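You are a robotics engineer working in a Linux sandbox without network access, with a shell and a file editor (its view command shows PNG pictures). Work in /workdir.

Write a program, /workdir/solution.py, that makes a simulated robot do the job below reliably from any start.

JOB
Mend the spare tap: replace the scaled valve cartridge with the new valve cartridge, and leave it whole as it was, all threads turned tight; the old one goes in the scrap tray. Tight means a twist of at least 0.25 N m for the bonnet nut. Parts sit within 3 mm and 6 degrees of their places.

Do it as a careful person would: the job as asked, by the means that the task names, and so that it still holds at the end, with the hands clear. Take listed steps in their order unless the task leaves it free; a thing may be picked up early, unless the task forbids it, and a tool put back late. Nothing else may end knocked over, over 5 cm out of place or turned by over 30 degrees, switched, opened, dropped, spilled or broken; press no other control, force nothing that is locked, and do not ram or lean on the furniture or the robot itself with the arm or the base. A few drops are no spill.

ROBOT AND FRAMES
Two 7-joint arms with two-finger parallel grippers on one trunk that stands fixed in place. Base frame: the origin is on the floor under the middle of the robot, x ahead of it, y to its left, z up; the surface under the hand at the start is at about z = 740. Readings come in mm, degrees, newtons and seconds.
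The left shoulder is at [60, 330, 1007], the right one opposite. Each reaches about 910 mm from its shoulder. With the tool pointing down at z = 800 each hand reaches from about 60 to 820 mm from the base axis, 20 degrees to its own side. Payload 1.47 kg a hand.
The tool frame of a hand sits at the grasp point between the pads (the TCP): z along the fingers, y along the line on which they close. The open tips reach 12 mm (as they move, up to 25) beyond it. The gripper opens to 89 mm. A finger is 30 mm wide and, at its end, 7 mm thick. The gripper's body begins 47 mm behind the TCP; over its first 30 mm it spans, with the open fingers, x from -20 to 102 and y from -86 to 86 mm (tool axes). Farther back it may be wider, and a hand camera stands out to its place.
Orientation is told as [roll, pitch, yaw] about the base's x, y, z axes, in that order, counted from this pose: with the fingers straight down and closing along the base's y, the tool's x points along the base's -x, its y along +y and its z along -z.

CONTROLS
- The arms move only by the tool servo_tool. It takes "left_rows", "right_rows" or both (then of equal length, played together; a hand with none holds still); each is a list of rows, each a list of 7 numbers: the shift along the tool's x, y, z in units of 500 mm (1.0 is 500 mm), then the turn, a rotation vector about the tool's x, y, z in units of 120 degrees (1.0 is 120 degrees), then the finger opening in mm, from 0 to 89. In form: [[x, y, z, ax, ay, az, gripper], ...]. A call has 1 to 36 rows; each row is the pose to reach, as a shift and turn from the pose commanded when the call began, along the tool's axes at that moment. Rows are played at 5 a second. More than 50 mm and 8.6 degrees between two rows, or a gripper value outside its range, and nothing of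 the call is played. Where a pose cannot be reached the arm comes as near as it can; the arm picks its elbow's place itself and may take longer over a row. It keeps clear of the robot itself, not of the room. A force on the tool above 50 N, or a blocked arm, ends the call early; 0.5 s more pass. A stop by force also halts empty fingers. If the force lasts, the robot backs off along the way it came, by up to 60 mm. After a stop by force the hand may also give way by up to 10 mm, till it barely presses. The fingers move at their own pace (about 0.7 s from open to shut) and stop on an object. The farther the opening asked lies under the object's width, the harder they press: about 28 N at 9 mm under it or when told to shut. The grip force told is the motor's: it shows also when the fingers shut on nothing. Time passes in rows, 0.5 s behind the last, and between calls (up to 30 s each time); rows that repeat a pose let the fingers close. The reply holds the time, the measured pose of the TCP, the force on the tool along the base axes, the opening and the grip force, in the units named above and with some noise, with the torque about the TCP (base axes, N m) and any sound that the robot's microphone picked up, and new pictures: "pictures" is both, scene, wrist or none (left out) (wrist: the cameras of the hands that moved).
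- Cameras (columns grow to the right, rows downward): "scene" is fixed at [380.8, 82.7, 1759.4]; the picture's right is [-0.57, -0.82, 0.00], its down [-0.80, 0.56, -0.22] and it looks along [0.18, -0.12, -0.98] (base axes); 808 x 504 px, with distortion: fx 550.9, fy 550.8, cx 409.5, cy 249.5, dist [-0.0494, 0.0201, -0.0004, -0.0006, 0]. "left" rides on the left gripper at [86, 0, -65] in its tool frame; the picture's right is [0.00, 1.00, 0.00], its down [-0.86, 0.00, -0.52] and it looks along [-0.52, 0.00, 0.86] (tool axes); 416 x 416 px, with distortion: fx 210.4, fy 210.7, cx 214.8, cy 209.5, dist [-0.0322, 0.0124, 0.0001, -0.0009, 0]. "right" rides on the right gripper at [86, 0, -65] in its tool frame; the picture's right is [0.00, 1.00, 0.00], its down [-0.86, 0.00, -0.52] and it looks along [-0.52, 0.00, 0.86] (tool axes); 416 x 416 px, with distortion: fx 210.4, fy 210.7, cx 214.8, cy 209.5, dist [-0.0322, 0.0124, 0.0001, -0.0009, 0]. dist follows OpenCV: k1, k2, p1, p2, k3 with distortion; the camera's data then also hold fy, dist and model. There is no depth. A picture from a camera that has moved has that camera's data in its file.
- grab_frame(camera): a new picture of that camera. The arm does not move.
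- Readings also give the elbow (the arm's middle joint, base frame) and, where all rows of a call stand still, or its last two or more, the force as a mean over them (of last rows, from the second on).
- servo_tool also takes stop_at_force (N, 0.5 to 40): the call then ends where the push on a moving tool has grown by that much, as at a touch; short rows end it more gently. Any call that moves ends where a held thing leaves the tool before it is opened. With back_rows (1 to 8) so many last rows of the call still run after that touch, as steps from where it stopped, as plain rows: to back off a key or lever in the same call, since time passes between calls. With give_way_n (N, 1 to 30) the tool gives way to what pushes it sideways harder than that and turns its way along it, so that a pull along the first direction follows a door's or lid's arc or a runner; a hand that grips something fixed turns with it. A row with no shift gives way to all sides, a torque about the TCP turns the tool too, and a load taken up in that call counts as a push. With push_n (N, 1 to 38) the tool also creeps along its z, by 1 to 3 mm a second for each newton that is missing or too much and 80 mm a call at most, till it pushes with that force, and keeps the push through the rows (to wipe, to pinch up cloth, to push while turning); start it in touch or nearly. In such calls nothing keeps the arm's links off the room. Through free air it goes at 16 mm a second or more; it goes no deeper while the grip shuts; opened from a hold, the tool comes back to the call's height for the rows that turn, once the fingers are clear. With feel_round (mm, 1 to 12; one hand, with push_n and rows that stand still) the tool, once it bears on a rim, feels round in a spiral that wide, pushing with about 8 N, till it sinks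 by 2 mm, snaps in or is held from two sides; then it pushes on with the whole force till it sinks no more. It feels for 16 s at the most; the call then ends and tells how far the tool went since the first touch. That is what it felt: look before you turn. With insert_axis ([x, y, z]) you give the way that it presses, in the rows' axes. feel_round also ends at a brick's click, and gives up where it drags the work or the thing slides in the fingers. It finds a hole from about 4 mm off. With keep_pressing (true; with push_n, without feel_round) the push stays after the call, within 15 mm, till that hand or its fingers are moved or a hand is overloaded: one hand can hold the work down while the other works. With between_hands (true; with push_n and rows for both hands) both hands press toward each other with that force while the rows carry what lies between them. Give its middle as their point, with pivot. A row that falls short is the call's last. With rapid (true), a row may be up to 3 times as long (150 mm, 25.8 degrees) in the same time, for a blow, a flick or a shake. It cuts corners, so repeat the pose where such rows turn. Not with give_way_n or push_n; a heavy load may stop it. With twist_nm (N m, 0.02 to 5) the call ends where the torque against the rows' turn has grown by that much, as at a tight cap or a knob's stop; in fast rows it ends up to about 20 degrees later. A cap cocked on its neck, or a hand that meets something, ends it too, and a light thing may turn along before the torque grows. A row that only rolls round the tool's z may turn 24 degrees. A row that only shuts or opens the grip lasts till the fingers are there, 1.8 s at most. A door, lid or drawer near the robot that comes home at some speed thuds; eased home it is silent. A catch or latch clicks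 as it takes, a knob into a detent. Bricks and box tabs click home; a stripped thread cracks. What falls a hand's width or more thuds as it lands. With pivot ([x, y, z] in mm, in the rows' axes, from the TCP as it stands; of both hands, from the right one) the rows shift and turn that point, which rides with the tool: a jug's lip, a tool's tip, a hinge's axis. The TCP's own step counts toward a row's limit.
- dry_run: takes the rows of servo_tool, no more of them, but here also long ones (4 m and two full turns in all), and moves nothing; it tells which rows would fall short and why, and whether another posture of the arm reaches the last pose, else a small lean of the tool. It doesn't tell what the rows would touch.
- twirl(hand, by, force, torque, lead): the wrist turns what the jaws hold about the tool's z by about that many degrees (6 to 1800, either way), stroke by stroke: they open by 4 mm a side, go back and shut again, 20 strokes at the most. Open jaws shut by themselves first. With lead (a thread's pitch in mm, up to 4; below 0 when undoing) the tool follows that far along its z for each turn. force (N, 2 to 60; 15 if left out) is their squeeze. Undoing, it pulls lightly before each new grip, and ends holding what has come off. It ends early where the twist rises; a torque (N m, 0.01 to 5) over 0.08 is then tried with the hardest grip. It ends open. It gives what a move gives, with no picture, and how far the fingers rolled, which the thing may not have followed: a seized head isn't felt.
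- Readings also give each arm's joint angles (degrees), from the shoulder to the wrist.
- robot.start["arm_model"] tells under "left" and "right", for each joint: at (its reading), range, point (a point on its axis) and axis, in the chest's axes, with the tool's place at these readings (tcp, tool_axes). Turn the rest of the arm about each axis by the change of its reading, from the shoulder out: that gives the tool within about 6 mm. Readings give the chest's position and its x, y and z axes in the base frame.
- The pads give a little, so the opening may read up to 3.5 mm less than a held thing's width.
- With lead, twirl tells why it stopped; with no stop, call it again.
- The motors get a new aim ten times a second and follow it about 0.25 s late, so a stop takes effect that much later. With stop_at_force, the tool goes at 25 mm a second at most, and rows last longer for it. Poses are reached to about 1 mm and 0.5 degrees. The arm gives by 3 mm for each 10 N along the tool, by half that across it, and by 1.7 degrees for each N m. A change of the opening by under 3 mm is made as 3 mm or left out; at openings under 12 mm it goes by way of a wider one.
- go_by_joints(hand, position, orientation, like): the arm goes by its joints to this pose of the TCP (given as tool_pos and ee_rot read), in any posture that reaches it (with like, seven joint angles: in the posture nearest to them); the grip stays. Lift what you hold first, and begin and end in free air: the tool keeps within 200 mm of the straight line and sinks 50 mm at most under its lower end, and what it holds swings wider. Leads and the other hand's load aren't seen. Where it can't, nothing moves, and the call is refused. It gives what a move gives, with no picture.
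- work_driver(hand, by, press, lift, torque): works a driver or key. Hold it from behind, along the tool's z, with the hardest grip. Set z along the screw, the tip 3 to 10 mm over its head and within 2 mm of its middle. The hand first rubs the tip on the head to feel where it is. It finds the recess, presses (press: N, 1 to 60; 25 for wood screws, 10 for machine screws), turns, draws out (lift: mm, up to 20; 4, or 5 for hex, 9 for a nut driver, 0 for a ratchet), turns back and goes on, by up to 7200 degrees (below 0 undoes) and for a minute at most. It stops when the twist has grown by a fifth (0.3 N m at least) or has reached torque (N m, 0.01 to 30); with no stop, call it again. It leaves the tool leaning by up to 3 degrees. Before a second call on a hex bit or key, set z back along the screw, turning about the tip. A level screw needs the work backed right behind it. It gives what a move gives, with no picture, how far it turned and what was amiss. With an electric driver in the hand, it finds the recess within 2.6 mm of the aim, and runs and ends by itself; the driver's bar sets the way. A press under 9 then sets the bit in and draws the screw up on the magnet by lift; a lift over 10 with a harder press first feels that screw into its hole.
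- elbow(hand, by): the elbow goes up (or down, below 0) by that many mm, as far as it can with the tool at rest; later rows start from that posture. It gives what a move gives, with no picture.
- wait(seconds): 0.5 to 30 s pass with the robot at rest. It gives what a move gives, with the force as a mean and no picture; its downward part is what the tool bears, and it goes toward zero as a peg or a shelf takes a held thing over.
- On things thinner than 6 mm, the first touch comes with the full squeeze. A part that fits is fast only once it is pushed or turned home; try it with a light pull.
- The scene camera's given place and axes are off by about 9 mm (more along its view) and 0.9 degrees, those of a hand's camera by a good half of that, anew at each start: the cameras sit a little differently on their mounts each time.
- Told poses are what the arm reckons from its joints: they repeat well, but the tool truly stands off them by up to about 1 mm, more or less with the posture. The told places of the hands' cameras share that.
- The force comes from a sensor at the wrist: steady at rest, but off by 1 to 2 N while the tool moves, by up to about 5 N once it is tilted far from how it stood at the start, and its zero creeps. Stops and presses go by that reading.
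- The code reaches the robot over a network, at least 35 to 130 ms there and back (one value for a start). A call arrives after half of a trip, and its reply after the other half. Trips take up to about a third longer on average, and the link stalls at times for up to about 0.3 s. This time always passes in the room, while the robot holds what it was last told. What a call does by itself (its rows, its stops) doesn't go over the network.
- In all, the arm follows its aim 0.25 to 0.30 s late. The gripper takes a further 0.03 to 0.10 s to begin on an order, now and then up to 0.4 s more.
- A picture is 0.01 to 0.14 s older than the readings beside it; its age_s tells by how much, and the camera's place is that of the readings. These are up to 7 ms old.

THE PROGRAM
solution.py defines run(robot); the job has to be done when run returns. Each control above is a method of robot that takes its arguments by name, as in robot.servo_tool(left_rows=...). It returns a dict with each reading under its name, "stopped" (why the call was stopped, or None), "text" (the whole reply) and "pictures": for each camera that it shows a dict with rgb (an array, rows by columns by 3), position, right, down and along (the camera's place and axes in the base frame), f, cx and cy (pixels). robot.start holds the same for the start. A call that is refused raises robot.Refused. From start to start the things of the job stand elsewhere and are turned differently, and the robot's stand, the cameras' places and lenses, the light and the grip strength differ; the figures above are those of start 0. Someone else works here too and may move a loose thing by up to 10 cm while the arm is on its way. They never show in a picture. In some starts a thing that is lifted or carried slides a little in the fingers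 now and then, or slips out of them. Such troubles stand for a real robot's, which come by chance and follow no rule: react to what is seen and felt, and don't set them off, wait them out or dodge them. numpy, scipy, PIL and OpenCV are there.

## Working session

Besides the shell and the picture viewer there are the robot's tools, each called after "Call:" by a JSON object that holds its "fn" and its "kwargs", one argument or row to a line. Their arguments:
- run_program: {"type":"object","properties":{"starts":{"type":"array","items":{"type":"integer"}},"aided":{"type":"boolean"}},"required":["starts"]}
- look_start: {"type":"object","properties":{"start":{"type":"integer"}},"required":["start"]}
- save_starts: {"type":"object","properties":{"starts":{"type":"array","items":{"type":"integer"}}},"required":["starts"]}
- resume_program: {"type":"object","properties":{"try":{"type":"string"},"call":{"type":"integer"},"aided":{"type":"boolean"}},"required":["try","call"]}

Start 0 reads:
clock: 0.0
left_tool_pos: [368.5, 132.3, 1120.6]
left_ee_rot: [0.0, 0.0, 0.1]
left_contact_force: [0.1, -0.1, -0.1]
left_moment: [0.01, 0.01, 0.0]
left_width: 88.9
left_grasp_force: 0.1
left_joint angles: [53.7, -21.7, -16.3, 112.1, -5.9, 88.8, -141.3]
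left_elbow: [35.2, 388.1, 1297.9]
right_tool_pos: [433.6, -164.8, 1040.7]
right_ee_rot: [0.0, -0.1, 0.0]
right_contact_force: [0.0, 0.1, 0.0]
right_moment: [-0.01, 0.0, 0.0]
right_width: 88.9
right_grasp_force: 0.0
right_joint angles: [82.7, -23.1, -49.5, 118.7, -17.9, 77.3, -140.5]
right_elbow: [89.0, -418.1, 1289.9]
chest position: [-0.0, -0.0, 1007.1]
chest axes: [[1.0, 0.0004, 0.0], [-0.0004, 1.0, 0.0], [0.0, 0.0, 1.0]]
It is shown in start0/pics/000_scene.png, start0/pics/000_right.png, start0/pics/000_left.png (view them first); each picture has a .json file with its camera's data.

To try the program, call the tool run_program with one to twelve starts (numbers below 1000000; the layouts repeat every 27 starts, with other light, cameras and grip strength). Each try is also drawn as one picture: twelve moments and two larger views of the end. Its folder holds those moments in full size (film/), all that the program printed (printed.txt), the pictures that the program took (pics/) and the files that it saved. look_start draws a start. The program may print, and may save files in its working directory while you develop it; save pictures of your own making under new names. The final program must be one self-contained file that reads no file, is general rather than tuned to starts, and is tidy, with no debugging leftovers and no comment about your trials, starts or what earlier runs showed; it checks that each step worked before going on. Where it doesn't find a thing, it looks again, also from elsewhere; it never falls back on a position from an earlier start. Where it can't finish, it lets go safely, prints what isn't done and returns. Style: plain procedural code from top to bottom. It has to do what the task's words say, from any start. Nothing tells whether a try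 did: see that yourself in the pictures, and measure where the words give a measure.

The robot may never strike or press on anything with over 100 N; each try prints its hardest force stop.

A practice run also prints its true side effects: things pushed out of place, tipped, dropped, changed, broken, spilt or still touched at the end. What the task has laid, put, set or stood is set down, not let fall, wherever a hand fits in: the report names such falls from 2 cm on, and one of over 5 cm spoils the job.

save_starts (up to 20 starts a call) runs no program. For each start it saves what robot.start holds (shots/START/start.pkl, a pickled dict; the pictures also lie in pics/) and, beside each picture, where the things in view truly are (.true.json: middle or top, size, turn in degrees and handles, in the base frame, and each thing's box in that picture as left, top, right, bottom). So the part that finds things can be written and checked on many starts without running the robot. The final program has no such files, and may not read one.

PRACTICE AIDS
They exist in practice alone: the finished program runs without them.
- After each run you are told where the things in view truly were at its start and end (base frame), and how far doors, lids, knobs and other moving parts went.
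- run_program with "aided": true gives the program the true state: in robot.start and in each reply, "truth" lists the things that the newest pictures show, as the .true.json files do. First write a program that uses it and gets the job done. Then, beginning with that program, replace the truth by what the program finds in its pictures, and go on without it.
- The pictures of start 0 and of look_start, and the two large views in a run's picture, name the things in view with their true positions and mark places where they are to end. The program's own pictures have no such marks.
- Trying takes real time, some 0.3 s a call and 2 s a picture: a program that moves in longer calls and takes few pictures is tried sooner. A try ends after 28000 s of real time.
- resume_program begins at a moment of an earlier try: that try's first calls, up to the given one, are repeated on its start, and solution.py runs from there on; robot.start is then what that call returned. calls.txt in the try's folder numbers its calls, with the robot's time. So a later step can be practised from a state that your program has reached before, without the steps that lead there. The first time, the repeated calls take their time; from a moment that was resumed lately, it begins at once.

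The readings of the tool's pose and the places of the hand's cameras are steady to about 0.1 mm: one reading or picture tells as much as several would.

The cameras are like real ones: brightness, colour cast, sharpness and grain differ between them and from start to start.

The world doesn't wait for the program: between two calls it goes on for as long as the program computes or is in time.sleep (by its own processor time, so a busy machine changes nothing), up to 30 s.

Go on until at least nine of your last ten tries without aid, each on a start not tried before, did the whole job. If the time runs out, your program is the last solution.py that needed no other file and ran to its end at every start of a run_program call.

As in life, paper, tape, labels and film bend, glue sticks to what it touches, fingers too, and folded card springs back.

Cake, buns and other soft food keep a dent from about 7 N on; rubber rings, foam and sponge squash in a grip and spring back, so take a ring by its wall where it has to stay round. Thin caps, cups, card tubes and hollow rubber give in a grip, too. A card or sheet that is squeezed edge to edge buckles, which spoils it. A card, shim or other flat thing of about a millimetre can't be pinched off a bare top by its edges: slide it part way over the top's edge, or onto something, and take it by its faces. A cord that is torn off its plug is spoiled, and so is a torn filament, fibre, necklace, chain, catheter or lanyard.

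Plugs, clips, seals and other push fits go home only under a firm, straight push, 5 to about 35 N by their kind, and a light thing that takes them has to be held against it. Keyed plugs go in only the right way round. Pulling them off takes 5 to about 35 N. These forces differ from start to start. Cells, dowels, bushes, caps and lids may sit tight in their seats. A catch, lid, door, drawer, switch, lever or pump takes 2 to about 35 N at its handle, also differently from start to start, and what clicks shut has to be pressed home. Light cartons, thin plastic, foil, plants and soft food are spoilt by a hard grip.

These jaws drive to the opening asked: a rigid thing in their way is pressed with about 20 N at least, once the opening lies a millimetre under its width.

```bash
cd /workdir; ls -laR . | head -50; cat start0/pics/*.json; nproc; free -g; python3 -V
```

```text
.:
total 16
drwxr-xr-x  4 agent agent 4096 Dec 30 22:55 .
drwxr-xr-x 22 root  root  4096 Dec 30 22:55 ..
drwxr-xr-x  2 agent agent 4096 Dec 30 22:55 pics
drwxr-xr-x  3 agent agent 4096 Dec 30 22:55 start0

./pics:
total 8
drwxr-xr-x 2 agent agent 4096 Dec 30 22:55 .
drwxr-xr-x 4 agent agent 4096 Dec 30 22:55 ..

./start0:
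total 12
drwxr-xr-x 3 agent agent 4096 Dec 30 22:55 .
drwxr-xr-x 4 agent agent 4096 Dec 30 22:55 ..
drwxr-xr-x 2 agent agent 4096 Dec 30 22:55 pics

./start0/pics:
total 1084
drwxr-xr-x 2 agent agent   4096 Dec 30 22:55 .
drwxr-xr-x 3 agent agent   4096 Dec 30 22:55 ..
-rw-r--r-- 1 agent agent    272 Jan  1  1970 000_left.json
-rw-r--r-- 1 agent agent 233485 Jan  1  1970 000_left.png
-rw-r--r-- 1 agent agent    271 Jan  1  1970 000_right.json
-rw-r--r-- 1 agent agent 263533 Jan  1  1970 000_right.png
-rw-r--r-- 1 agent agent    276 Jan  1  1970 000_scene.json
-rw-r--r-- 1 agent agent 583127 Jan  1  1970 000_scene.png
{"position": [281.7, 131.7, 1185.7], "right": [-0.0014, 1.0, 0.0011], "down": [0.8563, 0.0007, 0.5165], "along": [0.5165, 0.0016, -0.8563], "f": 210.4, "cx": 214.8, "cy": 209.5, "fy": 210.7, "dist": [-0.0322, 0.0124, 0.0001, -0.0009, 0], "model": "radial", "age_s": 0.031}{"position": [345.3, -163.5, 1105.0], "right": [-0.0, 1.0, 0.0013], "down": [0.8548, -0.0006, 0.5189], "along": [0.5189, 0.0011, -0.8548], "f": 210.4, "cx": 214.8, "cy": 209.5, "fy": 210.7, "dist": [-0.0322, 0.0124, 0.0001, -0.0009, 0], "model": "radial", "age_s": 0.046}{"position": [380.8, 82.7, 1759.4], "right": [-0.5722, -0.8201, 0.0], "down": [-0.8007, 0.5586, -0.2163], "along": [0.1774, -0.1238, -0.9763], "f": 550.9, "cx": 409.5, "cy": 249.5, "fy": 550.8, "dist": [-0.0494, 0.0201, -0.0004, -0.0006, 0], "model": "radial", "age_s": 0.037}2
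               total        used        free      shared  buff/cache   available
Mem:               3           0           3           0           0           3
Swap:              0           0           0
Python 3.13.15
```

View /workdir/start0/pics/000_scene.png

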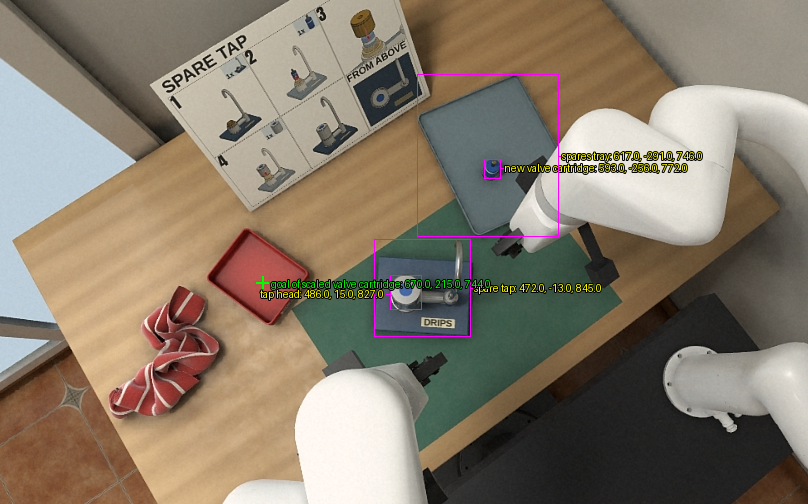

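View /workdir/start0/pics/000_right.png

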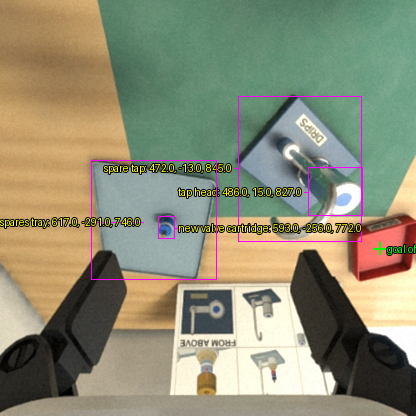

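View /workdir/start0/pics/000_left.png

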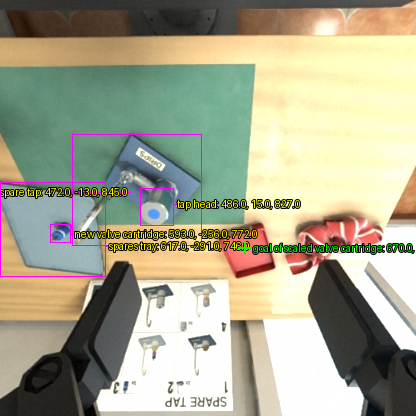

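Call:
{"fn": "save_starts", "kwargs": {
  "starts": [0,1,2,3,4,5,6,7,8,9,10,11,12,13]
}}

```text
shots/0: start.pkl, pics/000_scene.true.json, pics/000_right.true.json, pics/000_left.true.json
shots/1: start.pkl, pics/000_scene.true.json, pics/000_right.true.json, pics/000_left.true.json
shots/2: start.pkl, pics/000_scene.true.json, pics/000_right.true.json, pics/000_left.true.json
shots/3: start.pkl, pics/000_scene.true.json, pics/000_right.true.json, pics/000_left.true.json
shots/4: start.pkl, pics/000_scene.true.json, pics/000_right.true.json, pics/000_left.true.json
shots/5: start.pkl, pics/000_scene.true.json, pics/000_right.true.json, pics/000_left.true.json
shots/6: start.pkl, pics/000_scene.true.json, pics/000_right.true.json, pics/000_left.true.json
shots/7: start.pkl, pics/000_scene.true.json, pics/000_right.true.json, pics/000_left.true.json
shots/8: start.pkl, pics/000_scene.true.json, pics/000_right.true.json, pics/000_left.true.json
shots/9: start.pkl, pics/000_scene.true.json, pics/000_right.true.json, pics/000_left.true.json
shots/10: start.pkl, pics/000_scene.true.json, pics/000_right.true.json, pics/000_left.true.json
shots/11: start.pkl, pics/000_scene.true.json, pics/000_right.true.json, pics/000_left.true.json
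shots/12: start.pkl, pics/000_scene.true.json, pics/000_right.true.json, pics/000_left.true.json
shots/13: start.pkl, pics/000_scene.true.json, pics/000_right.true.json, pics/000_left.true.json
```

```bash
cd /workdir; ls -R shots | head -40; cat shots/0/pics/*scene*.true.json; python3 -c "
import pickle
d=pickle.load(open('shots/0/start.pkl','rb'))
for k,v in d.items():
    if k=='pictures':
        for c in v: print(c,{a:(b if a!='rgb' else b.shape) for a,b in v[c].items()})
    else: print(k,v)
"
```

```text
shots:
0
1
10
11
12
13
2
3
4
5
6
7
8
9

shots/0:
pics
start.pkl

shots/0/pics:
000_left.json
000_left.png
000_left.true.json
000_right.json
000_right.png
000_right.true.json
000_scene.json
000_scene.png
000_scene.true.json

shots/1:
pics
start.pkl

shots/1/pics:
000_left.json
000_left.png
000_left.true.json
000_right.json
{"time_s": 0.0, "things": [{"name": "spare tap", "centre": [472.0, -13.0, 845.0], "size": [170.0, 139.0, 211.0], "yaw": -128.0, "tilt": 0, "foot_top_z": [740.0, 951.0], "box": [374, 239, 470, 336]}, {"name": "new valve cartridge", "centre": [593.0, -256.0, 772.0], "size": [25.0, 25.0, 56.0], "yaw": 80.0, "tilt": 0, "foot_top_z": [744.0, 800.0], "box": [484, 159, 500, 178]}, {"name": "tap head", "centre": [486.0, 15.0, 827.0], "size": [51.0, 51.0, 58.0], "yaw": -128.0, "tilt": 0, "foot_top_z": [798.0, 856.0], "box": [390, 275, 421, 309]}, {"name": "scrap", "top": [670.0, 215.0, 744.0], "size": [114.0, 144.0], "yaw": -70.0}, {"name": "spares tray", "centre": [617.0, -291.0, 746.0], "size": [225.0, 270.0, 12.0], "yaw": -100.0, "tilt": 0, "foot_top_z": [740.0, 752.0], "box": [417, 74, 558, 236]}]}stopped None
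text clock: 0.0
left_tool_pos: [368.5, 132.3, 1120.6]
left_ee_rot: [0.0, 0.0, 0.1]
left_contact_force: [0.1, -0.1, -0.1]
left_moment: [0.01, 0.01, 0.0]
left_width: 88.9
left_grasp_force: 0.1
left_joint angles: [53.7, -21.7, -16.3, 112.1, -5.9, 88.8, -141.3]
left_elbow: [35.2, 388.1, 1297.9]
right_tool_pos: [433.6, -164.8, 1040.7]
right_ee_rot: [0.0, -0.1, 0.0]
right_contact_force: [0.0, 0.1, 0.0]
right_moment: [-0.01, 0.0, 0.0]
right_width: 88.9
right_grasp_force: 0.0
right_joint angles: [82.7, -23.1, -49.5, 118.7, -17.9, 77.3, -140.5]
right_elbow: [89.0, -418.1, 1289.9]
chest position: [-0.0, -0.0, 1007.1]
chest axes: [[1.0, 0.0004, 0.0], [-0.0004, 1.0, 0.0], [0.0, 0.0, 1.0]]
clock 0.0
left_tool_pos [368.5, 132.3, 1120.6]
left_ee_rot [0.0, 0.0, 0.1]
left_contact_force [0.1, -0.1, -0.1]
left_moment [0.01, 0.01, 0.0]
left_width 88.9
left_grasp_force 0.1
left_joint angles [53.7, -21.7, -16.3, 112.1, -5.9, 88.8, -141.3]
left_elbow [35.2, 388.1, 1297.9]
right_tool_pos [433.6, -164.8, 1040.7]
right_ee_rot [0.0, -0.1, 0.0]
right_contact_force [0.0, 0.1, 0.0]
right_moment [-0.01, 0.0, 0.0]
right_width 88.9
right_grasp_force 0.0
right_joint angles [82.7, -23.1, -49.5, 118.7, -17.9, 77.3, -140.5]
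right_elbow [89.0, -418.1, 1289.9]
chest position [-0.0, -0.0, 1007.1]
chest axes [[1.0, 0.0004, 0.0], [-0.0004, 1.0, 0.0], [0.0, 0.0, 1.0]]
scene {'position': array([ 380.8,   82.7, 1759.4]), 'right': array([-0.5722, -0.8201,  0.    ]), 'down': array([-0.8007,  0.5586, -0.2163]), 'along': array([ 0.1774, -0.1238, -0.9763]), 'f': 550.9, 'cx': 409.5, 'cy': 249.5, 'fy': 550.8, 'dist': array([-0.0494,  0.0201, -0.0004, -0.0006,  0.    ]), 'model': 'radial', 'age_s': 0.037, 'rgb': (504, 808, 3)}
right {'position': array([ 345.3, -163.5, 1105. ]), 'right': array([-0.    ,  1.    ,  0.0013]), 'down': array([ 8.548e-01, -6.000e-04,  5.189e-01]), 'along': array([ 0.5189,  0.0011, -0.8548]), 'f': 210.4, 'cx': 214.8, 'cy': 209.5, 'fy': 210.7, 'dist': array([-0.0322,  0.0124,  0.0001, -0.0009,  0.    ]), 'model': 'radial', 'age_s': 0.046, 'rgb': (416, 416, 3)}
left {'position': array([ 281.7,  131.7, 1185.7]), 'right': array([-0.0014,  1.    ,  0.0011]), 'down': array([8.563e-01, 7.000e-04, 5.165e-01]), 'along': array([ 0.5165,  0.0016, -0.8563]), 'f': 210.4, 'cx': 214.8, 'cy': 209.5, 'fy': 210.7, 'dist': array([-0.0322,  0.0124,  0.0001, -0.0009,  0.    ]), 'model': 'radial', 'age_s': 0.031, 'rgb': (416, 416, 3)}
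arm_model {'left': {'at': [53.69, -21.66, -16.29, 112.12, -5.93, 88.79, -141.32], 'range': [[-175.0, 175.0], [-116.0, 118.0], [-175.0, 175.0], [-3.0, 181.0], [-175.0, 175.0], [-95.0, 178.0], [-175.0, 175.0]], 'point': [[60.0, 330.0, 0.0], [60.0, 330.0, 0.0], [-4.0, 417.1, 272.3], [35.6, 388.1, 290.9], [309.4, 179.6, 360.5], [309.4, 179.6, 360.5], [368.7, 132.2, 263.5]], 'axis': [[0.0, 0.0, -1.0], [0.8059, 0.5921, 0.0], [0.2185, -0.2974, -0.9294], [0.6192, 0.7784, -0.1035], [-0.781, 0.6241, 0.0218], [0.6243, 0.7812, -0.0002], [0.0007, -0.0003, 1.0]], 'slides': [False, False, False, False, False, False, False], 'tcp': [368.6, 132.2, 113.7], 'tool_axes': [[-1.0, -0.0009, 0.0007], [-0.0009, 1.0, 0.0003], [-0.0007, 0.0003, -1.0]]}, 'right': {'at': [82.7, -23.1, -49.55, 118.67, -17.85, 77.29, -140.46], 'range': [[-175.0, 175.0], [-116.0, 118.0], [-175.0, 175.0], [-3.0, 181.0], [-175.0, 175.0], [-95.0, 178.0], [-175.0, 175.0]], 'point': [[60.0, -330.0, 0.0], [60.0, -330.0, 0.0], [45.4, -444.0, 269.5], [89.0, -418.0, 282.9], [374.3, -213.3, 280.2], [374.3, -213.3, 280.2], [433.1, -164.8, 183.4]], 'axis': [[0.0, 0.0, 1.0], [-0.9919, 0.127, 0.0], [-0.0498, -0.3891, 0.9198], [-0.5547, 0.7767, 0.2985], [0.7527, 0.6213, -0.218], [-0.6367, 0.7711, -0.0007], [0.0021, 0.0008, -1.0]], 'slides': [False, False, False, False, False, False, False], 'tcp': [433.4, -164.7, 33.6], 'tool_axes': [[-1.0, -0.0001, -0.0021], [-0.0001, 1.0, 0.0008], [0.0021, 0.0008, -1.0]]}}
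```

Call:
{"fn": "save_starts", "kwargs": {
  "starts": [14,15,16,17,18,19,20,21,22,23,24,25,26]
}}

```text
shots/14: start.pkl, pics/000_scene.true.json, pics/000_right.true.json, pics/000_left.true.json
shots/15: start.pkl, pics/000_scene.true.json, pics/000_right.true.json, pics/000_left.true.json
shots/16: start.pkl, pics/000_scene.true.json, pics/000_right.true.json, pics/000_left.true.json
shots/17: start.pkl, pics/000_scene.true.json, pics/000_right.true.json, pics/000_left.true.json
shots/18: start.pkl, pics/000_scene.true.json, pics/000_right.true.json, pics/000_left.true.json
shots/19: start.pkl, pics/000_scene.true.json, pics/000_right.true.json, pics/000_left.true.json
shots/20: start.pkl, pics/000_scene.true.json, pics/000_right.true.json, pics/000_left.true.json
shots/21: start.pkl, pics/000_scene.true.json, pics/000_right.true.json, pics/000_left.true.json
shots/22: start.pkl, pics/000_scene.true.json, pics/000_right.true.json, pics/000_left.true.json
shots/23: start.pkl, pics/000_scene.true.json, pics/000_right.true.json, pics/000_left.true.json
shots/24: start.pkl, pics/000_scene.true.json, pics/000_right.true.json, pics/000_left.true.json
shots/25: start.pkl, pics/000_scene.true.json, pics/000_right.true.json, pics/000_left.true.json
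shots/26: start.pkl, pics/000_scene.true.json, pics/000_right.true.json, pics/000_left.true.json
```

```bash
cd /workdir; mkdir -p dev view; python3 -c "
import cv2,pickle
d=pickle.load(open('shots/0/start.pkl','rb'))
im=d['pictures']['scene']['rgb'][...,::-1]
cv2.imwrite('view/card.png',cv2.resize(im[0:220,140:440],None,fx=4,fy=4,interpolation=cv2.INTER_CUBIC))
import numpy as np
ims=[pickle.load(open(f'shots/{i}/start.pkl','rb'))['pictures']['scene']['rgb'][...,::-1] for i in range(1,7)]
cv2.imwrite('view/m.png',np.vstack([np.hstack(ims[i:i+2]) for i in (0,2,4)]))
"
```

```text
(no output)
```

View /workdir/view/card.png

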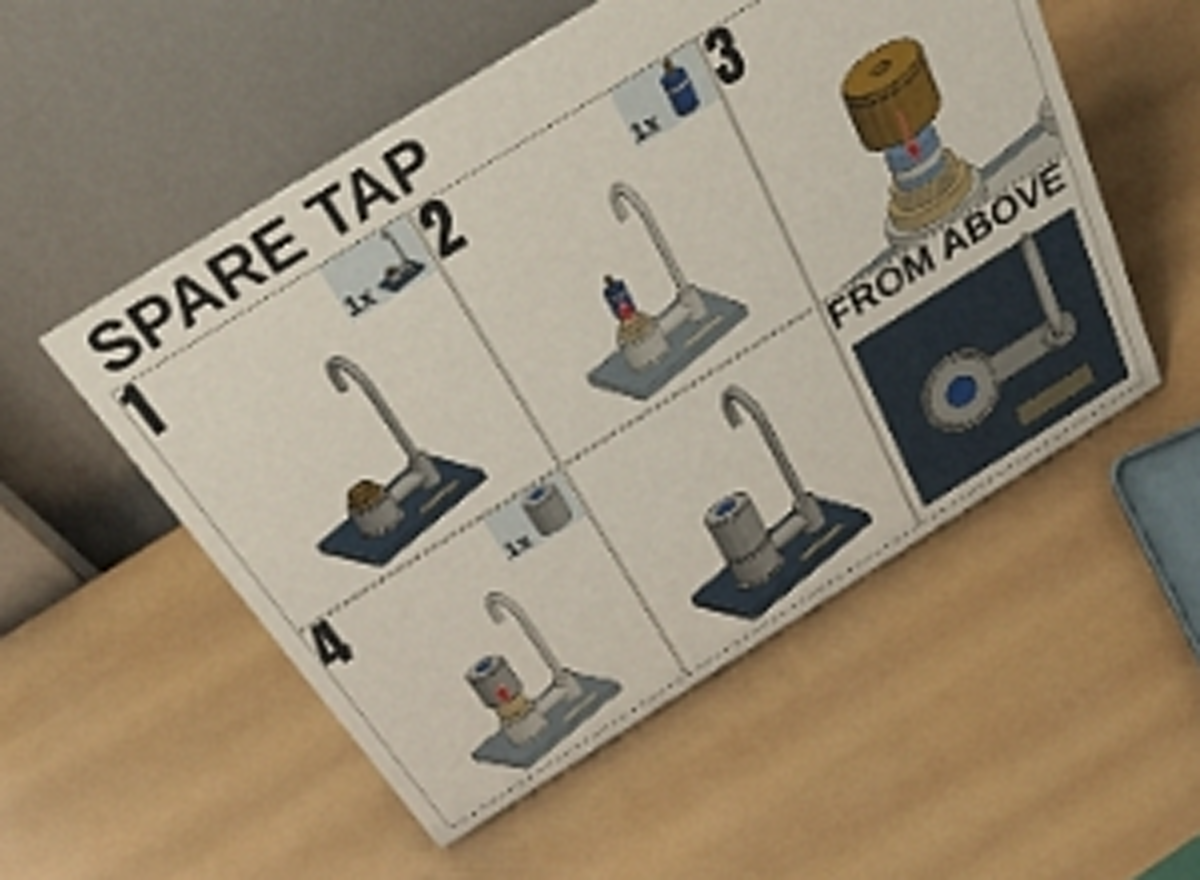

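View /workdir/view/m.png

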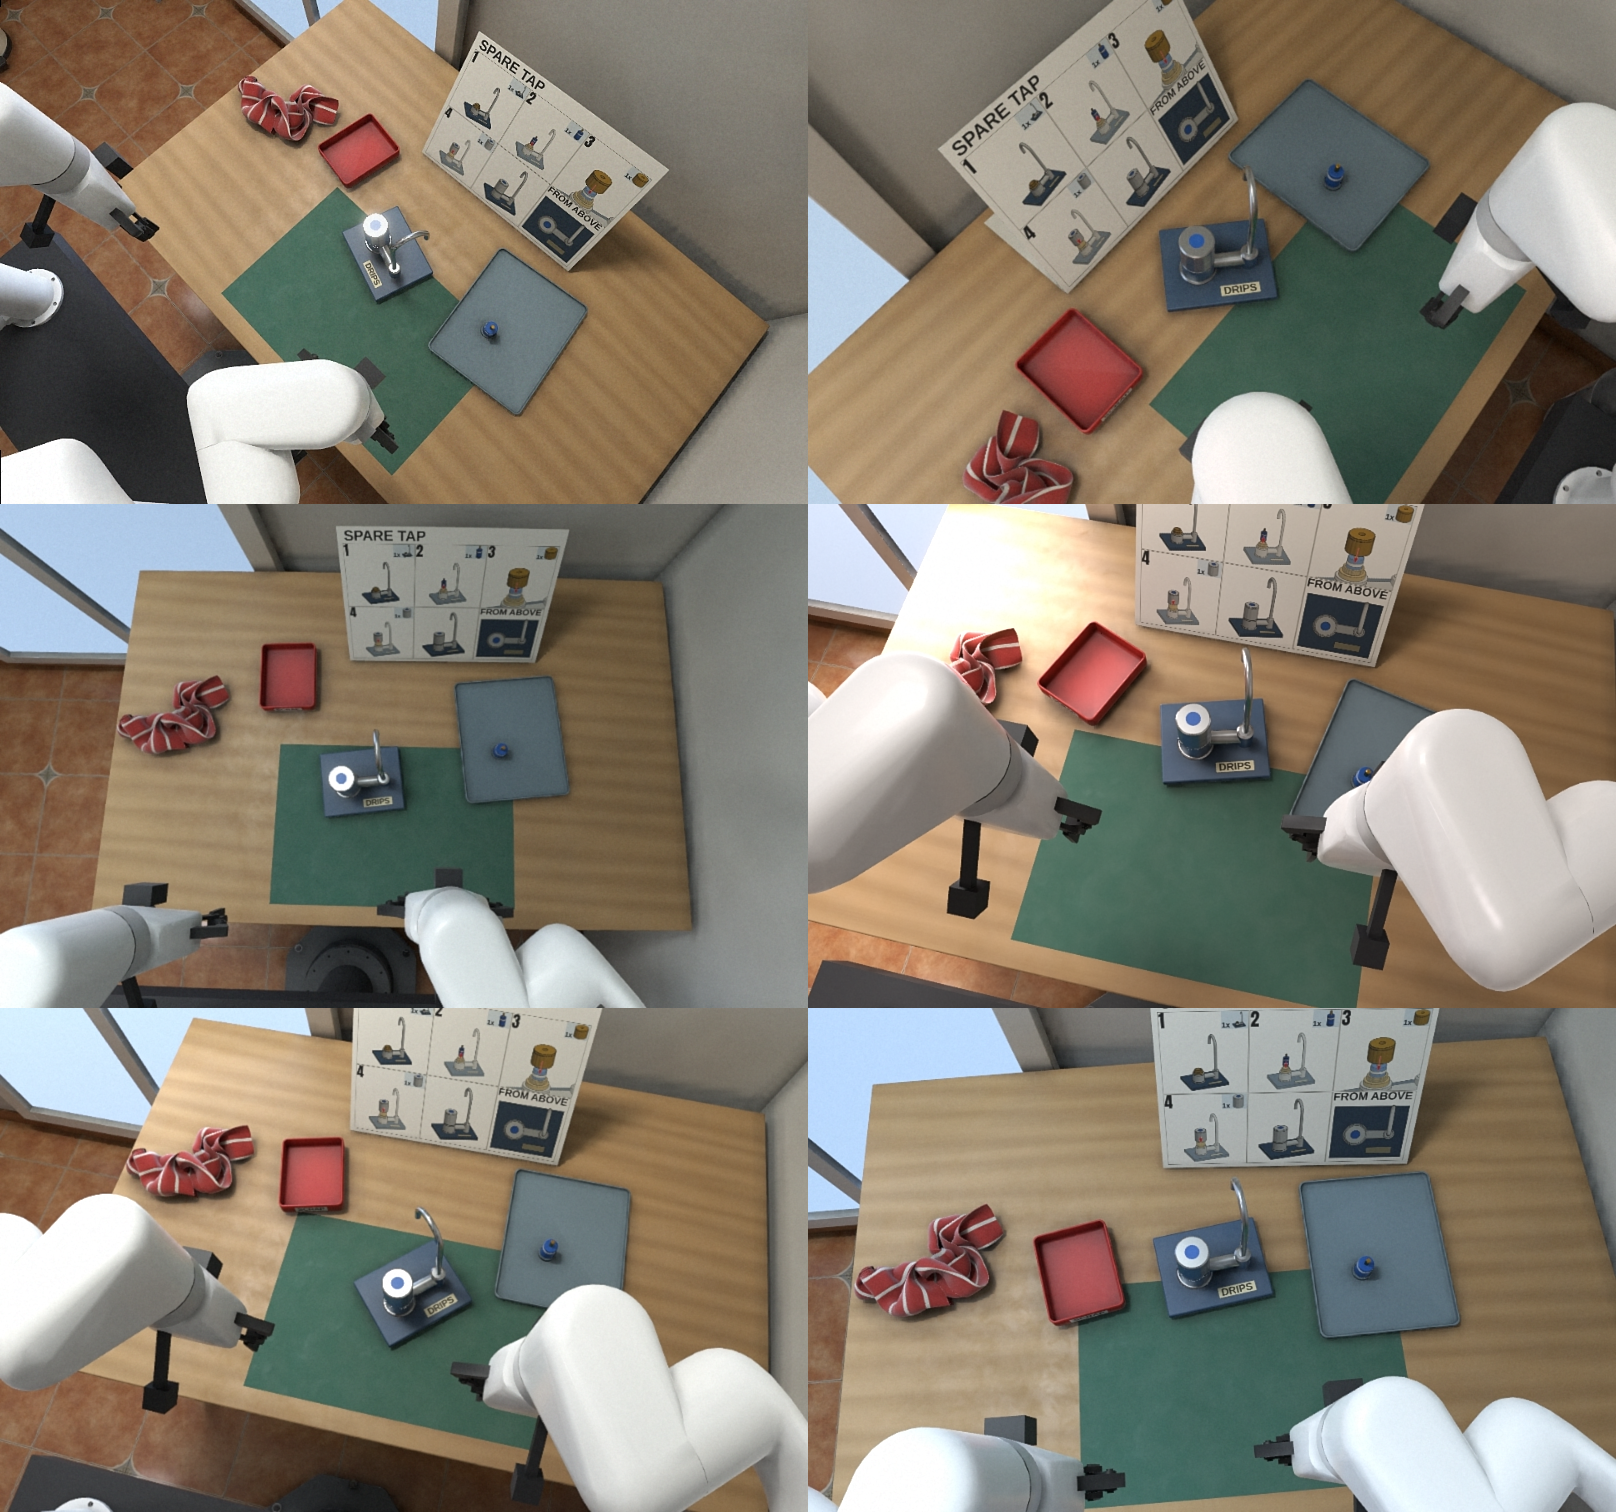

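```bash
cd /workdir; python3 -c "
import json,pickle
for i in range(27):
    T={}
    for c in ('scene','left','right'):
        for t in json.load(open(f'shots/{i}/pics/000_{c}.true.json'))['things']:
            T.setdefault(t['name'],t)
    d=pickle.load(open(f'shots/{i}/start.pkl','rb'))
    print(i,'L',d['left_tool_pos'],d['left_ee_rot'],'R',d['right_tool_pos'],d['right_ee_rot'],d['chest position'])
    for n,t in T.items(): print('   ',n,t.get('centre',t.get('top')),t['size'],t['yaw'],t.get('foot_top_z'))
"
```

```text
0 L [368.5, 132.3, 1120.6] [0.0, 0.0, 0.1] R [433.6, -164.8, 1040.7] [0.0, -0.1, 0.0] [-0.0, -0.0, 1007.1]
    spare tap [472.0, -13.0, 845.0] [170.0, 139.0, 211.0] -128.0 [740.0, 951.0]
    new valve cartridge [593.0, -256.0, 772.0] [25.0, 25.0, 56.0] 80.0 [744.0, 800.0]
    tap head [486.0, 15.0, 827.0] [51.0, 51.0, 58.0] -128.0 [798.0, 856.0]
    scrap [670.0, 215.0, 744.0] [114.0, 144.0] -70.0 None
    spares tray [617.0, -291.0, 746.0] [225.0, 270.0, 12.0] -100.0 [740.0, 752.0]
1 L [375.5, 110.7, 1067.4] [0.0, 0.0, 0.0] R [423.2, -325.8, 1038.9] [0.1, 0.0, 0.0] [-0.1, 0.0, 1006.9]
    spare tap [659.0, -142.0, 845.0] [170.0, 139.0, 211.0] -109.0 [740.0, 951.0]
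    new valve cartridge [686.0, -407.0, 772.0] [25.0, 25.0, 56.0] 97.0 [744.0, 800.0]
    tap head [662.0, -111.0, 827.0] [51.0, 51.0, 58.0] -109.0 [798.0, 856.0]
    scrap [783.0, 74.0, 744.0] [114.0, 144.0] -100.0 None
    spares tray [719.0, -433.0, 746.0] [225.0, 270.0, 12.0] -83.0 [740.0, 752.0]
2 L [462.3, -23.5, 1054.5] [0.0, 0.0, 0.1] R [412.1, -339.2, 1034.6] [0.0, -0.1, 0.1] [-0.1, 0.0, 1007.2]
    spare tap [703.0, -281.0, 845.0] [170.0, 139.0, 211.0] -133.0 [740.0, 951.0]
    new valve cartridge [649.0, -518.0, 772.0] [25.0, 25.0, 56.0] 88.0 [744.0, 800.0]
    tap head [719.0, -254.0, 827.0] [51.0, 51.0, 58.0] -133.0 [798.0, 856.0]
    scrap [747.0, -22.0, 744.0] [114.0, 144.0] -91.0 None
    scrap tray [747.0, -22.0, 755.0] [120.0, 150.0, 30.0] -91.0 [740.0, 770.0]Traceback (most recent call last):
  File "<string>", line 10, in <module>
    for n,t in T.items(): print('   ',n,t.get('centre',t.get('top')),t['size'],t['yaw'],t.get('foot_top_z'))
                                                                     ~^^^^^^^^
KeyError: 'size'
```

```bash
cd /workdir; python3 -c "
import json,pickle
for i in range(27):
    T={}
    for c in ('scene','left','right'):
        for t in json.load(open(f'shots/{i}/pics/000_{c}.true.json'))['things']:
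            if 'size' not in t: print('   ??',t); continue
            T.setdefault(t['name'],t)
    d=pickle.load(open(f'shots/{i}/start.pkl','rb'))
    s=str(i)+' L'+str([round(x) for x in d['left_tool_pos']])+' R'+str([round(x) for x in d['right_tool_pos']])
    for n in ['spare tap','tap head','new valve cartridge','scrap','spares tray']:
        t=T.get(n)
        if t: s+=' | %s %d %d %d y%d'%(n.split()[-1][:5],*t.get('centre',t.get('top')),t['yaw'])
    print(s, set(T)-{'spare tap','tap head','new valve cartridge','scrap','spares tray','scrap tray'}, {tuple(t['size']) for t in T.values()}-{(170,139,211),(25,25,56),(51,51,58),(114,144),(225,270,12),(120,150,30)})
"
```

```text
0 L[368, 132, 1121] R[434, -165, 1041] | tap 472 -13 845 y-128 | head 486 15 827 y-128 | cartr 593 -256 772 y80 | scrap 670 215 744 y-70 | tray 617 -291 746 y-100 set() set()
1 L[376, 111, 1067] R[423, -326, 1039] | tap 659 -142 845 y-109 | head 662 -111 827 y-109 | cartr 686 -407 772 y97 | scrap 783 74 744 y-100 | tray 719 -433 746 y-83 set() set()
   ?? {'name': 'red tea towel', 'centre': [686.0, 176.0, 762.0], 'corners': [[614.0, 246.0, 762.0], [647.0, 90.0, 768.0], [781.0, 89.0, 784.0], [658.0, 313.0, 745.0]], 'top_z': 808.0, 'own_corners': [[726.0, 158.0, 741.0], [781.0, 89.0, 784.0], [626.0, 151.0, 741.0], [687.0, 293.0, 741.0]], 'lies_open': 0.21, 'box': [154, 410, 265, 511]}
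   ?? {'name': 'red tea towel', 'centre': [686.0, 176.0, 762.0], 'corners': [[614.0, 246.0, 762.0], [647.0, 90.0, 768.0], [781.0, 89.0, 784.0], [658.0, 313.0, 745.0]], 'top_z': 808.0, 'own_corners': [[726.0, 158.0, 741.0], [781.0, 89.0, 784.0], [626.0, 151.0, 741.0], [687.0, 293.0, 741.0]], 'lies_open': 0.21, 'box': [255, 214, 370, 283]}
   ?? {'name': 'red tea towel', 'centre': [686.0, 176.0, 762.0], 'corners': [[614.0, 246.0, 762.0], [647.0, 90.0, 768.0], [781.0, 89.0, 784.0], [658.0, 313.0, 745.0]], 'top_z': 808.0, 'own_corners': [[726.0, 158.0, 741.0], [781.0, 89.0, 784.0], [626.0, 151.0, 741.0], [687.0, 293.0, 741.0]], 'lies_open': 0.21, 'box': [378, 243, 429, 297]}
2 L[462, -24, 1054] R[412, -339, 1035] | tap 703 -281 845 y-133 | head 719 -254 827 y-133 | cartr 649 -518 772 y88 | scrap 747 -22 744 y-91 | tray 678 -549 746 y-92 set() set()
3 L[374, 115, 1096] R[400, -233, 1066] | tap 612 -83 845 y-82 | head 601 -54 827 y-82 | cartr 681 -379 772 y96 | scrap 840 88 744 y-87 set() set()
4 L[376, 108, 1070] R[405, -223, 1070] | tap 615 -29 845 y-75 | head 601 -2 827 y-75 | cartr 594 -271 772 y77 | scrap 689 193 744 y-114 | tray 616 -307 746 y-103 set() set()
5 L[380, 93, 1071] R[376, -269, 1093] | tap 575 -98 845 y-48 | head 550 -80 827 y-48 | cartr 700 -325 772 y90 | scrap 765 140 744 y-76 set() set()
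6 L[387, 59, 1113] R[403, -227, 1039] | tap 706 -120 845 y-82 | head 695 -91 827 y-82 | cartr 679 -362 772 y91 | scrap 710 94 744 y-79 set() set()
   ?? {'name': 'red tea towel', 'centre': [686.0, 276.0, 762.0], 'corners': [[614.0, 346.0, 762.0], [647.0, 190.0, 768.0], [781.0, 189.0, 784.0], [658.0, 413.0, 745.0]], 'top_z': 808.0, 'own_corners': [[726.0, 258.0, 741.0], [781.0, 189.0, 784.0], [626.0, 251.0, 741.0], [687.0, 393.0, 741.0]], 'lies_open': 0.21, 'box': [149, 161, 213, 211]}
   ?? {'name': 'red tea towel', 'centre': [686.0, 276.0, 762.0], 'corners': [[614.0, 346.0, 762.0], [647.0, 190.0, 768.0], [781.0, 189.0, 784.0], [658.0, 413.0, 745.0]], 'top_z': 808.0, 'own_corners': [[726.0, 258.0, 741.0], [781.0, 189.0, 784.0], [626.0, 251.0, 741.0], [687.0, 393.0, 741.0]], 'lies_open': 0.21, 'box': [276, 216, 388, 282]}
   ?? {'name': 'red tea towel', 'centre': [686.0, 276.0, 762.0], 'corners': [[614.0, 346.0, 762.0], [647.0, 190.0, 768.0], [781.0, 189.0, 784.0], [658.0, 413.0, 745.0]], 'top_z': 808.0, 'own_corners': [[726.0, 258.0, 741.0], [781.0, 189.0, 784.0], [626.0, 251.0, 741.0], [687.0, 393.0, 741.0]], 'lies_open': 0.21, 'box': [370, 235, 429, 286]}
7 L[462, 24, 1051] R[340, -313, 1135] | tap 560 -165 845 y-91 | head 554 -135 827 y-91 | cartr 635 -423 772 y95 | scrap 770 70 744 y-83 set() set()
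8 L[318, 36, 1140] R[356, -295, 1122] | tap 644 -148 845 y-106 | head 646 -118 827 y-106 | cartr 697 -380 772 y84 | scrap 729 77 744 y-114 set() set()
   ?? {'name': 'red tea towel', 'centre': [686.0, 375.0, 762.0], 'corners': [[614.0, 445.0, 762.0], [648.0, 290.0, 768.0], [781.0, 288.0, 784.0], [658.0, 513.0, 745.0]], 'top_z': 808.0, 'own_corners': [[727.0, 357.0, 741.0], [781.0, 288.0, 784.0], [626.0, 351.0, 741.0], [687.0, 492.0, 741.0]], 'lies_open': 0.21, 'box': [131, 115, 265, 191]}
   ?? {'name': 'red tea towel', 'centre': [686.0, 375.0, 762.0], 'corners': [[614.0, 445.0, 762.0], [648.0, 290.0, 768.0], [781.0, 288.0, 784.0], [658.0, 513.0, 745.0]], 'top_z': 808.0, 'own_corners': [[727.0, 357.0, 741.0], [781.0, 288.0, 784.0], [626.0, 351.0, 741.0], [687.0, 492.0, 741.0]], 'lies_open': 0.21, 'box': [257, 229, 366, 293]}
   ?? {'name': 'red tea towel', 'centre': [686.0, 375.0, 762.0], 'corners': [[614.0, 445.0, 762.0], [648.0, 290.0, 768.0], [781.0, 288.0, 784.0], [658.0, 513.0, 745.0]], 'top_z': 808.0, 'own_corners': [[727.0, 357.0, 741.0], [781.0, 288.0, 784.0], [626.0, 351.0, 741.0], [687.0, 492.0, 741.0]], 'lies_open': 0.21, 'box': [363, 233, 429, 286]}
9 L[430, 172, 1056] R[347, -183, 1124] | tap 600 -39 845 y-140 | head 619 -15 827 y-140 | cartr 629 -310 772 y81 | scrap 665 151 744 y-87 set() set()
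10 L[389, 49, 1101] R[373, -274, 1071] | tap 685 -178 845 y-114 | head 691 -148 827 y-114 | cartr 643 -401 772 y84 | scrap 614 85 744 y-111 set() set()
11 L[402, 229, 1081] R[375, -113, 1116] | tap 679 31 845 y-109 | head 683 61 827 y-109 | cartr 727 -220 772 y105 | scrap 819 284 744 y-88 set() set()
12 L[376, 110, 1122] R[349, -177, 1099] | tap 647 -100 845 y-78 | head 635 -72 827 y-78 | cartr 642 -350 772 y87 | scrap 694 135 744 y-106 set() set()
13 L[435, 157, 1048] R[421, -193, 1049] | tap 602 -74 845 y-95 | head 598 -44 827 y-95 | cartr 677 -303 772 y89 | scrap 676 165 744 y-65 | tray 706 -334 746 y-91 set() set()
14 L[429, 174, 1080] R[387, -253, 1106] | tap 672 -69 845 y-62 | head 653 -45 827 y-62 | cartr 748 -316 772 y83 | scrap 773 142 744 y-67 set() set()
15 L[376, 108, 1099] R[361, -152, 1098] | tap 588 -37 845 y-89 | head 581 -7 827 y-89 | cartr 680 -254 772 y81 | scrap 725 231 744 y-79 set() set()
16 L[364, 145, 1110] R[435, -158, 1045] | tap 644 15 845 y-95 | head 640 46 827 y-95 | cartr 596 -271 772 y76 | scrap 661 206 744 y-98 | tray 618 -308 746 y-104 set() set()
17 L[359, 158, 1115] R[346, -184, 1142] | tap 680 -44 845 y-104 | head 681 -13 827 y-104 | cartr 644 -308 772 y93 | scrap 610 163 744 y-116 set() set()
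18 L[388, 54, 1053] R[402, -351, 1040] | tap 621 -177 845 y-74 | head 607 -150 827 y-74 | cartr 700 -375 772 y90 | scrap 714 107 744 y-82 | tray 730 -405 746 y-90 set() set()
19 L[435, 159, 1068] R[373, -118, 1103] | tap 585 -4 845 y-102 | head 585 27 827 y-102 | cartr 673 -279 772 y95 | scrap 747 209 744 y-118 set() set()
20 L[326, 216, 1137] R[376, -111, 1137] | tap 601 73 845 y-92 | head 596 103 827 y-92 | cartr 634 -224 772 y78 | scrap 617 268 744 y-78 set() set()
21 L[379, 99, 1121] R[405, -224, 1055] | tap 626 -120 845 y-103 | head 626 -90 827 y-103 | cartr 624 -375 772 y91 | scrap 671 79 744 y-78 | tray 654 -404 746 y-89 set() set()
22 L[426, 181, 1036] R[363, -145, 1121] | tap 628 -3 845 y-66 | head 610 22 827 y-66 | cartr 676 -264 772 y86 | scrap 838 192 744 y-95 set() set()
23 L[383, 81, 1122] R[348, -305, 1122] | tap 616 -180 845 y-40 | head 589 -165 827 y-40 | cartr 643 -419 772 y100 | scrap 681 51 744 y-65 set() set()
   ?? {'name': 'red tea towel', 'centre': [686.0, 326.0, 762.0], 'corners': [[614.0, 396.0, 762.0], [647.0, 240.0, 768.0], [781.0, 239.0, 784.0], [658.0, 463.0, 745.0]], 'top_z': 808.0, 'own_corners': [[726.0, 308.0, 741.0], [781.0, 239.0, 784.0], [626.0, 301.0, 741.0], [687.0, 443.0, 741.0]], 'lies_open': 0.21, 'box': [254, 51, 359, 123]}
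   ?? {'name': 'red tea towel', 'centre': [686.0, 326.0, 762.0], 'corners': [[614.0, 396.0, 762.0], [647.0, 240.0, 768.0], [781.0, 239.0, 784.0], [658.0, 463.0, 745.0]], 'top_z': 808.0, 'own_corners': [[726.0, 308.0, 741.0], [781.0, 239.0, 784.0], [626.0, 301.0, 741.0], [687.0, 443.0, 741.0]], 'lies_open': 0.21, 'box': [249, 208, 362, 278]}
   ?? {'name': 'red tea towel', 'centre': [686.0, 326.0, 762.0], 'corners': [[614.0, 396.0, 762.0], [647.0, 240.0, 768.0], [781.0, 239.0, 784.0], [658.0, 463.0, 745.0]], 'top_z': 808.0, 'own_corners': [[726.0, 308.0, 741.0], [781.0, 239.0, 784.0], [626.0, 301.0, 741.0], [687.0, 443.0, 741.0]], 'lies_open': 0.21, 'box': [353, 238, 429, 289]}
24 L[474, 138, 1056] R[334, -206, 1142] | tap 700 -138 845 y-101 | head 699 -107 827 y-101 | cartr 627 -368 772 y88 | scrap 678 120 744 y-90 set() set()
25 L[352, 170, 1111] R[371, -126, 1104] | tap 519 -23 845 y-84 | head 509 6 827 y-84 | cartr 589 -275 772 y84 | scrap 592 214 744 y-69 set() set()
26 L[351, 175, 1096] R[362, -150, 1084] | tap 548 -3 845 y-57 | head 526 19 827 y-57 | cartr 585 -275 772 y90 | scrap 713 221 744 y-126 set() set()
```

```bash
cd /workdir; cat > dev/lib.py <<'EOF'
import numpy as np, cv2, pickle
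from scipy.spatial.transform import Rotation as Rot
DOWN = np.diag([-1.0, 1.0, -1.0])
S = {}
def init(robot):
    S['robot']=robot; S['r']=dict(robot.start); S['n']=0
    S['grip']={h:(robot.start[h+'_width']) for h in ('left','right')}
    for h in ('left','right'):
        if robot.start[h+'_grasp_force']>5: S['grip'][h]=max(0,S['grip'][h]-9)
        S['grip'][h]=min(89,S['grip'][h])
def upd(r):
    S['r'].update(r); return r
def rot(roll=0,pitch=0,yaw=0): return Rot.from_euler('xyz',[roll,pitch,yaw],degrees=True).as_matrix()@DOWN
def pose(h):
    r=S['r']; return np.array(r[h+'_tool_pos'],float), rot(*r[h+'_ee_rot'])
def rows_to(h,p=None,R=None,grip=None,step=40,turn=8,hold=0):
    p0,R0=pose(h)
    p=p0 if p is None else np.array(p,float); R=R0 if R is None else R
    d=R0.T@(p-p0); w=Rot.from_matrix(R0.T@R).as_rotvec(degrees=True)
    n=max(1,int(np.ceil(max(np.linalg.norm(d)/step,np.linalg.norm(w)/turn))))
    g=S['grip'][h] if grip is None else grip
    rows=[[*(d*k/n/500),*(w*k/n/120),g] for k in range(1,n+1)]
    return rows+[rows[-1]]*hold
def brief(h,r,tag=''):
    print(tag,h,'t%.1f'%r['clock'],r[h+'_tool_pos'],r[h+'_ee_rot'],'F',r[h+'_contact_force'],'M',r[h+'_moment'],'w',r[h+'_width'],'g',r[h+'_grasp_force'],'stop',r['stopped'], extra(r))
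def extra(r):
    skip=('clock','left_tool','left_ee','left_contact','left_moment','left_width','left_grasp','left_joint','left_elbow','right_tool','right_ee','right_contact','right_moment','right_width','right_grasp','right_joint','right_elbow','chest')
    return ' | '.join(l for l in r['text'].split('\n') if not l.startswith(skip))[:700]
def move(h,p=None,R=None,grip=None,step=40,turn=8,hold=0,tag='',**kw):
    if p is None: p=pose(h)[0]
    if R is None: R=pose(h)[1]
    while True:
        rows=rows_to(h,p,R,grip,step,turn,hold)
        r=upd(S['robot'].servo_tool(**{h+'_rows':[[float(x) for x in q] for q in rows[:36]]},**kw))
        if grip is not None: S['grip'][h]=grip
        if len(rows)<=36 or r['stopped']: break
    brief(h,r,tag)
    return r
def snap(cam,name=None):
    r=S['robot'].grab_frame(camera=cam)
    pic=r['pictures'][cam]
    if name: pickle.dump({'pic':pic,'truth':r.get('truth'),'r':{k:v for k,v in S['r'].items() if k not in('pictures',)}},open(name+'.pkl','wb'))
    return pic
def truth(r=None):
    t=(r or S['robot'].start)['truth']
    return t
CAMP=np.array([86,0,-65.]); CAMA=np.array([-0.52,0,0.856])
def view_pose(target,dist,R):
    return np.array(target,float)-R@(CAMP+CAMA*dist)
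EOF
cat > dev/e1.py <<'EOF'
def run(robot):
    init(robot)
    print(robot.start['truth'])
    head=np.array([486,15,827.]); cart=np.array([593,-256,772.])
    R=rot(0,0,0)
    move('right',view_pose(cart,200,R),R); snap('right','c0')
    R=rot(0,-25,0)
    move('right',view_pose(cart,180,R)+[0,0,10],R); snap('right','c1')
    R=rot(0,0,0)
    move('right',[520,-200,1000],R)
    R=rot(0,-25,0)
    move('right',view_pose([850,-150,880],260,R),R); snap('right','card')
    move('right',[450,-300,1000],rot(0,0,0))
    R=rot(0,0,-38)
    move('left',view_pose(head,300,R),R); snap('left','h0')
    R=rot(0,0,-128)
    move('left',view_pose(head,300,R),R); snap('left','h1')
    move('left',view_pose(head,200,R),R); snap('left','h2')
    R=rot(0,-30,-128)
    move('left',view_pose(head,200,R),R); snap('left','h3')
    snap('scene','s')
EOF
cat dev/lib.py dev/e1.py > solution.py
```

```text
(no output)
```

Call:
{"fn": "run_program", "kwargs": {
  "starts": [0],
  "aided": true
}}

```text
start 0: the program ran to its end; ended at 16 s after 17 calls; force stops 0; side effects: none; picture: runs/003_start0/film.png
truly, at the start (base frame, mm): spare tap middle [472.0, -13.0, 845.0], turned -128.0 degrees; new valve cartridge middle [593.0, -256.0, 772.0], turned 80.0 degrees; tap head middle [486.0, 15.0, 827.0], turned -128.0 degrees; scrap top [670.0, 215.0, 744.0], turned -70.0 degrees; spares tray middle [617.0, -291.0, 746.0], turned -100.0 degrees
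truly, at the end (base frame, mm): spare tap middle [472.0, -13.0, 845.0], turned -128.0 degrees; new valve cartridge middle [593.0, -256.0, 772.0], turned 80.0 degrees; tap head middle [486.0, 15.0, 827.0], turned -128.0 degrees; scrap top [670.0, 215.0, 744.0], turned -70.0 degrees; spares tray middle [617.0, -291.0, 746.0], turned -100.0 degrees; scrap tray middle [670.0, 215.0, 755.0], turned -70.0 degrees
5.0, 56.0], 'yaw': 80.0, 'tilt': 0, 'foot_top_z': [744.0, 800.0]}, {'name': 'tap head', 'centre': [486.0, 15.0, 827.0], 'size': [51.0, 51.0, 58.0], 'yaw': -128.0, 'tilt': 0, 'foot_top_z': [798.0, 856.0]}, {'name': 'scrap', 'top': [670.0, 215.0, 744.0], 'size': [114.0, 144.0], 'yaw': -70.0}, {'name': 'spares tray', 'centre': [617.0, -291.0, 746.0], 'size': [225.0, 270.0, 12.0], 'yaw': -100.0, 'tilt': 0, 'foot_top_z': [740.0, 752.0]}]
 right t1.9 [574.6, -255.4, 877.6] [0.1, 0.1, 0.0] F [-0.2, -1.0, 0.6] M [0.13, -0.03, 0.0] w 88.9 g 0.0 stop None right joints allow a turn about the tool's z of: [360.0, 0.0]
 right t3.6 [548.4, -255.9, 860.0] [-0.1, -25.0, 0.0] F [0.0, 0.1, 0.3] M [0.0, 0.0, 0.0] w 88.9 g 0.1 stop None right joints allow a turn about the tool's z of: [360.0, -20.0]
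 right t5.0 [519.8, -200.7, 999.1] [0.0, -0.3, 0.0] F [0.1, -1.0, -1.4] M [0.12, 0.03, 0.0] w 88.9 g 0.1 stop None right joints allow a turn about the tool's z of: [340.0, -10.0]
 right t7.6 [739.2, -150.6, 1003.5] [0.1, -24.8, 0.1] F [-0.1, -0.5, 0.2] M [0.07, -0.03, 0.03] w 88.9 g 0.0 stop None right joints allow a turn about the tool's z of: [360.0, -20.0]
 right t10.9 [449.5, -298.8, 998.8] [-0.1, 0.1, -0.1] F [-0.2, -0.1, -0.2] M [0.01, -0.03, 0.0] w 88.9 g 0.2 stop None right joints allow a turn about the tool's z of: [360.0, -10.0]
 left t12.8 [431.0, 57.1, 1018.8] [0.1, 0.1, -38.1] F [-0.1, -0.2, 0.1] M [0.03, -0.01, 0.01] w 88.9 g 0.1 stop None left joints allow a turn about the tool's z of: [40.0, -350.0]
 left t14.8 [474.1, 64.3, 1017.0] [-0.6, 0.0, -77.6] F [0.1, -0.2, 0.1] M [0.03, 0.02, 0.0] w 88.9 g 0.1 stop None left hand out of reach, approached as far as the arm can: row 6 (row 6: joint 7 at its end (1 is at the shoulder); short by 6.0 mm and 5.0 degrees) | left joints allow a turn about the tool's z of: [0.0, -350.0]
 left t15.6 [474.3, 64.5, 1017.7] [-0.5, 0.1, -77.6] F [0.0, -0.3, 0.0] M [0.05, 0.0, 0.0] w 88.9 g 0.1 stop None left hand out of reach, approached as far as the arm can: row 1 (row 1: joint 7 at its end (1 is at the shoulder); short by 13.0 mm and 7.0 degrees) | left joints allow a turn about the tool's z of: [0.0, -350.0]
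 left t16.4 [474.2, 64.5, 1017.8] [-0.4, 0.1, -77.6] F [-0.1, -0.2, 0.1] M [0.03, -0.01, 0.0] w 88.9 g 0.0 stop None left hand out of reach, approached as far as the arm can: row 1 (row 1: joint 7 at its end (1 is at the shoulder); short by 15.0 mm and 7.0 degrees) | left joints allow a turn about the tool's z of: [0.0, -350.0]
```

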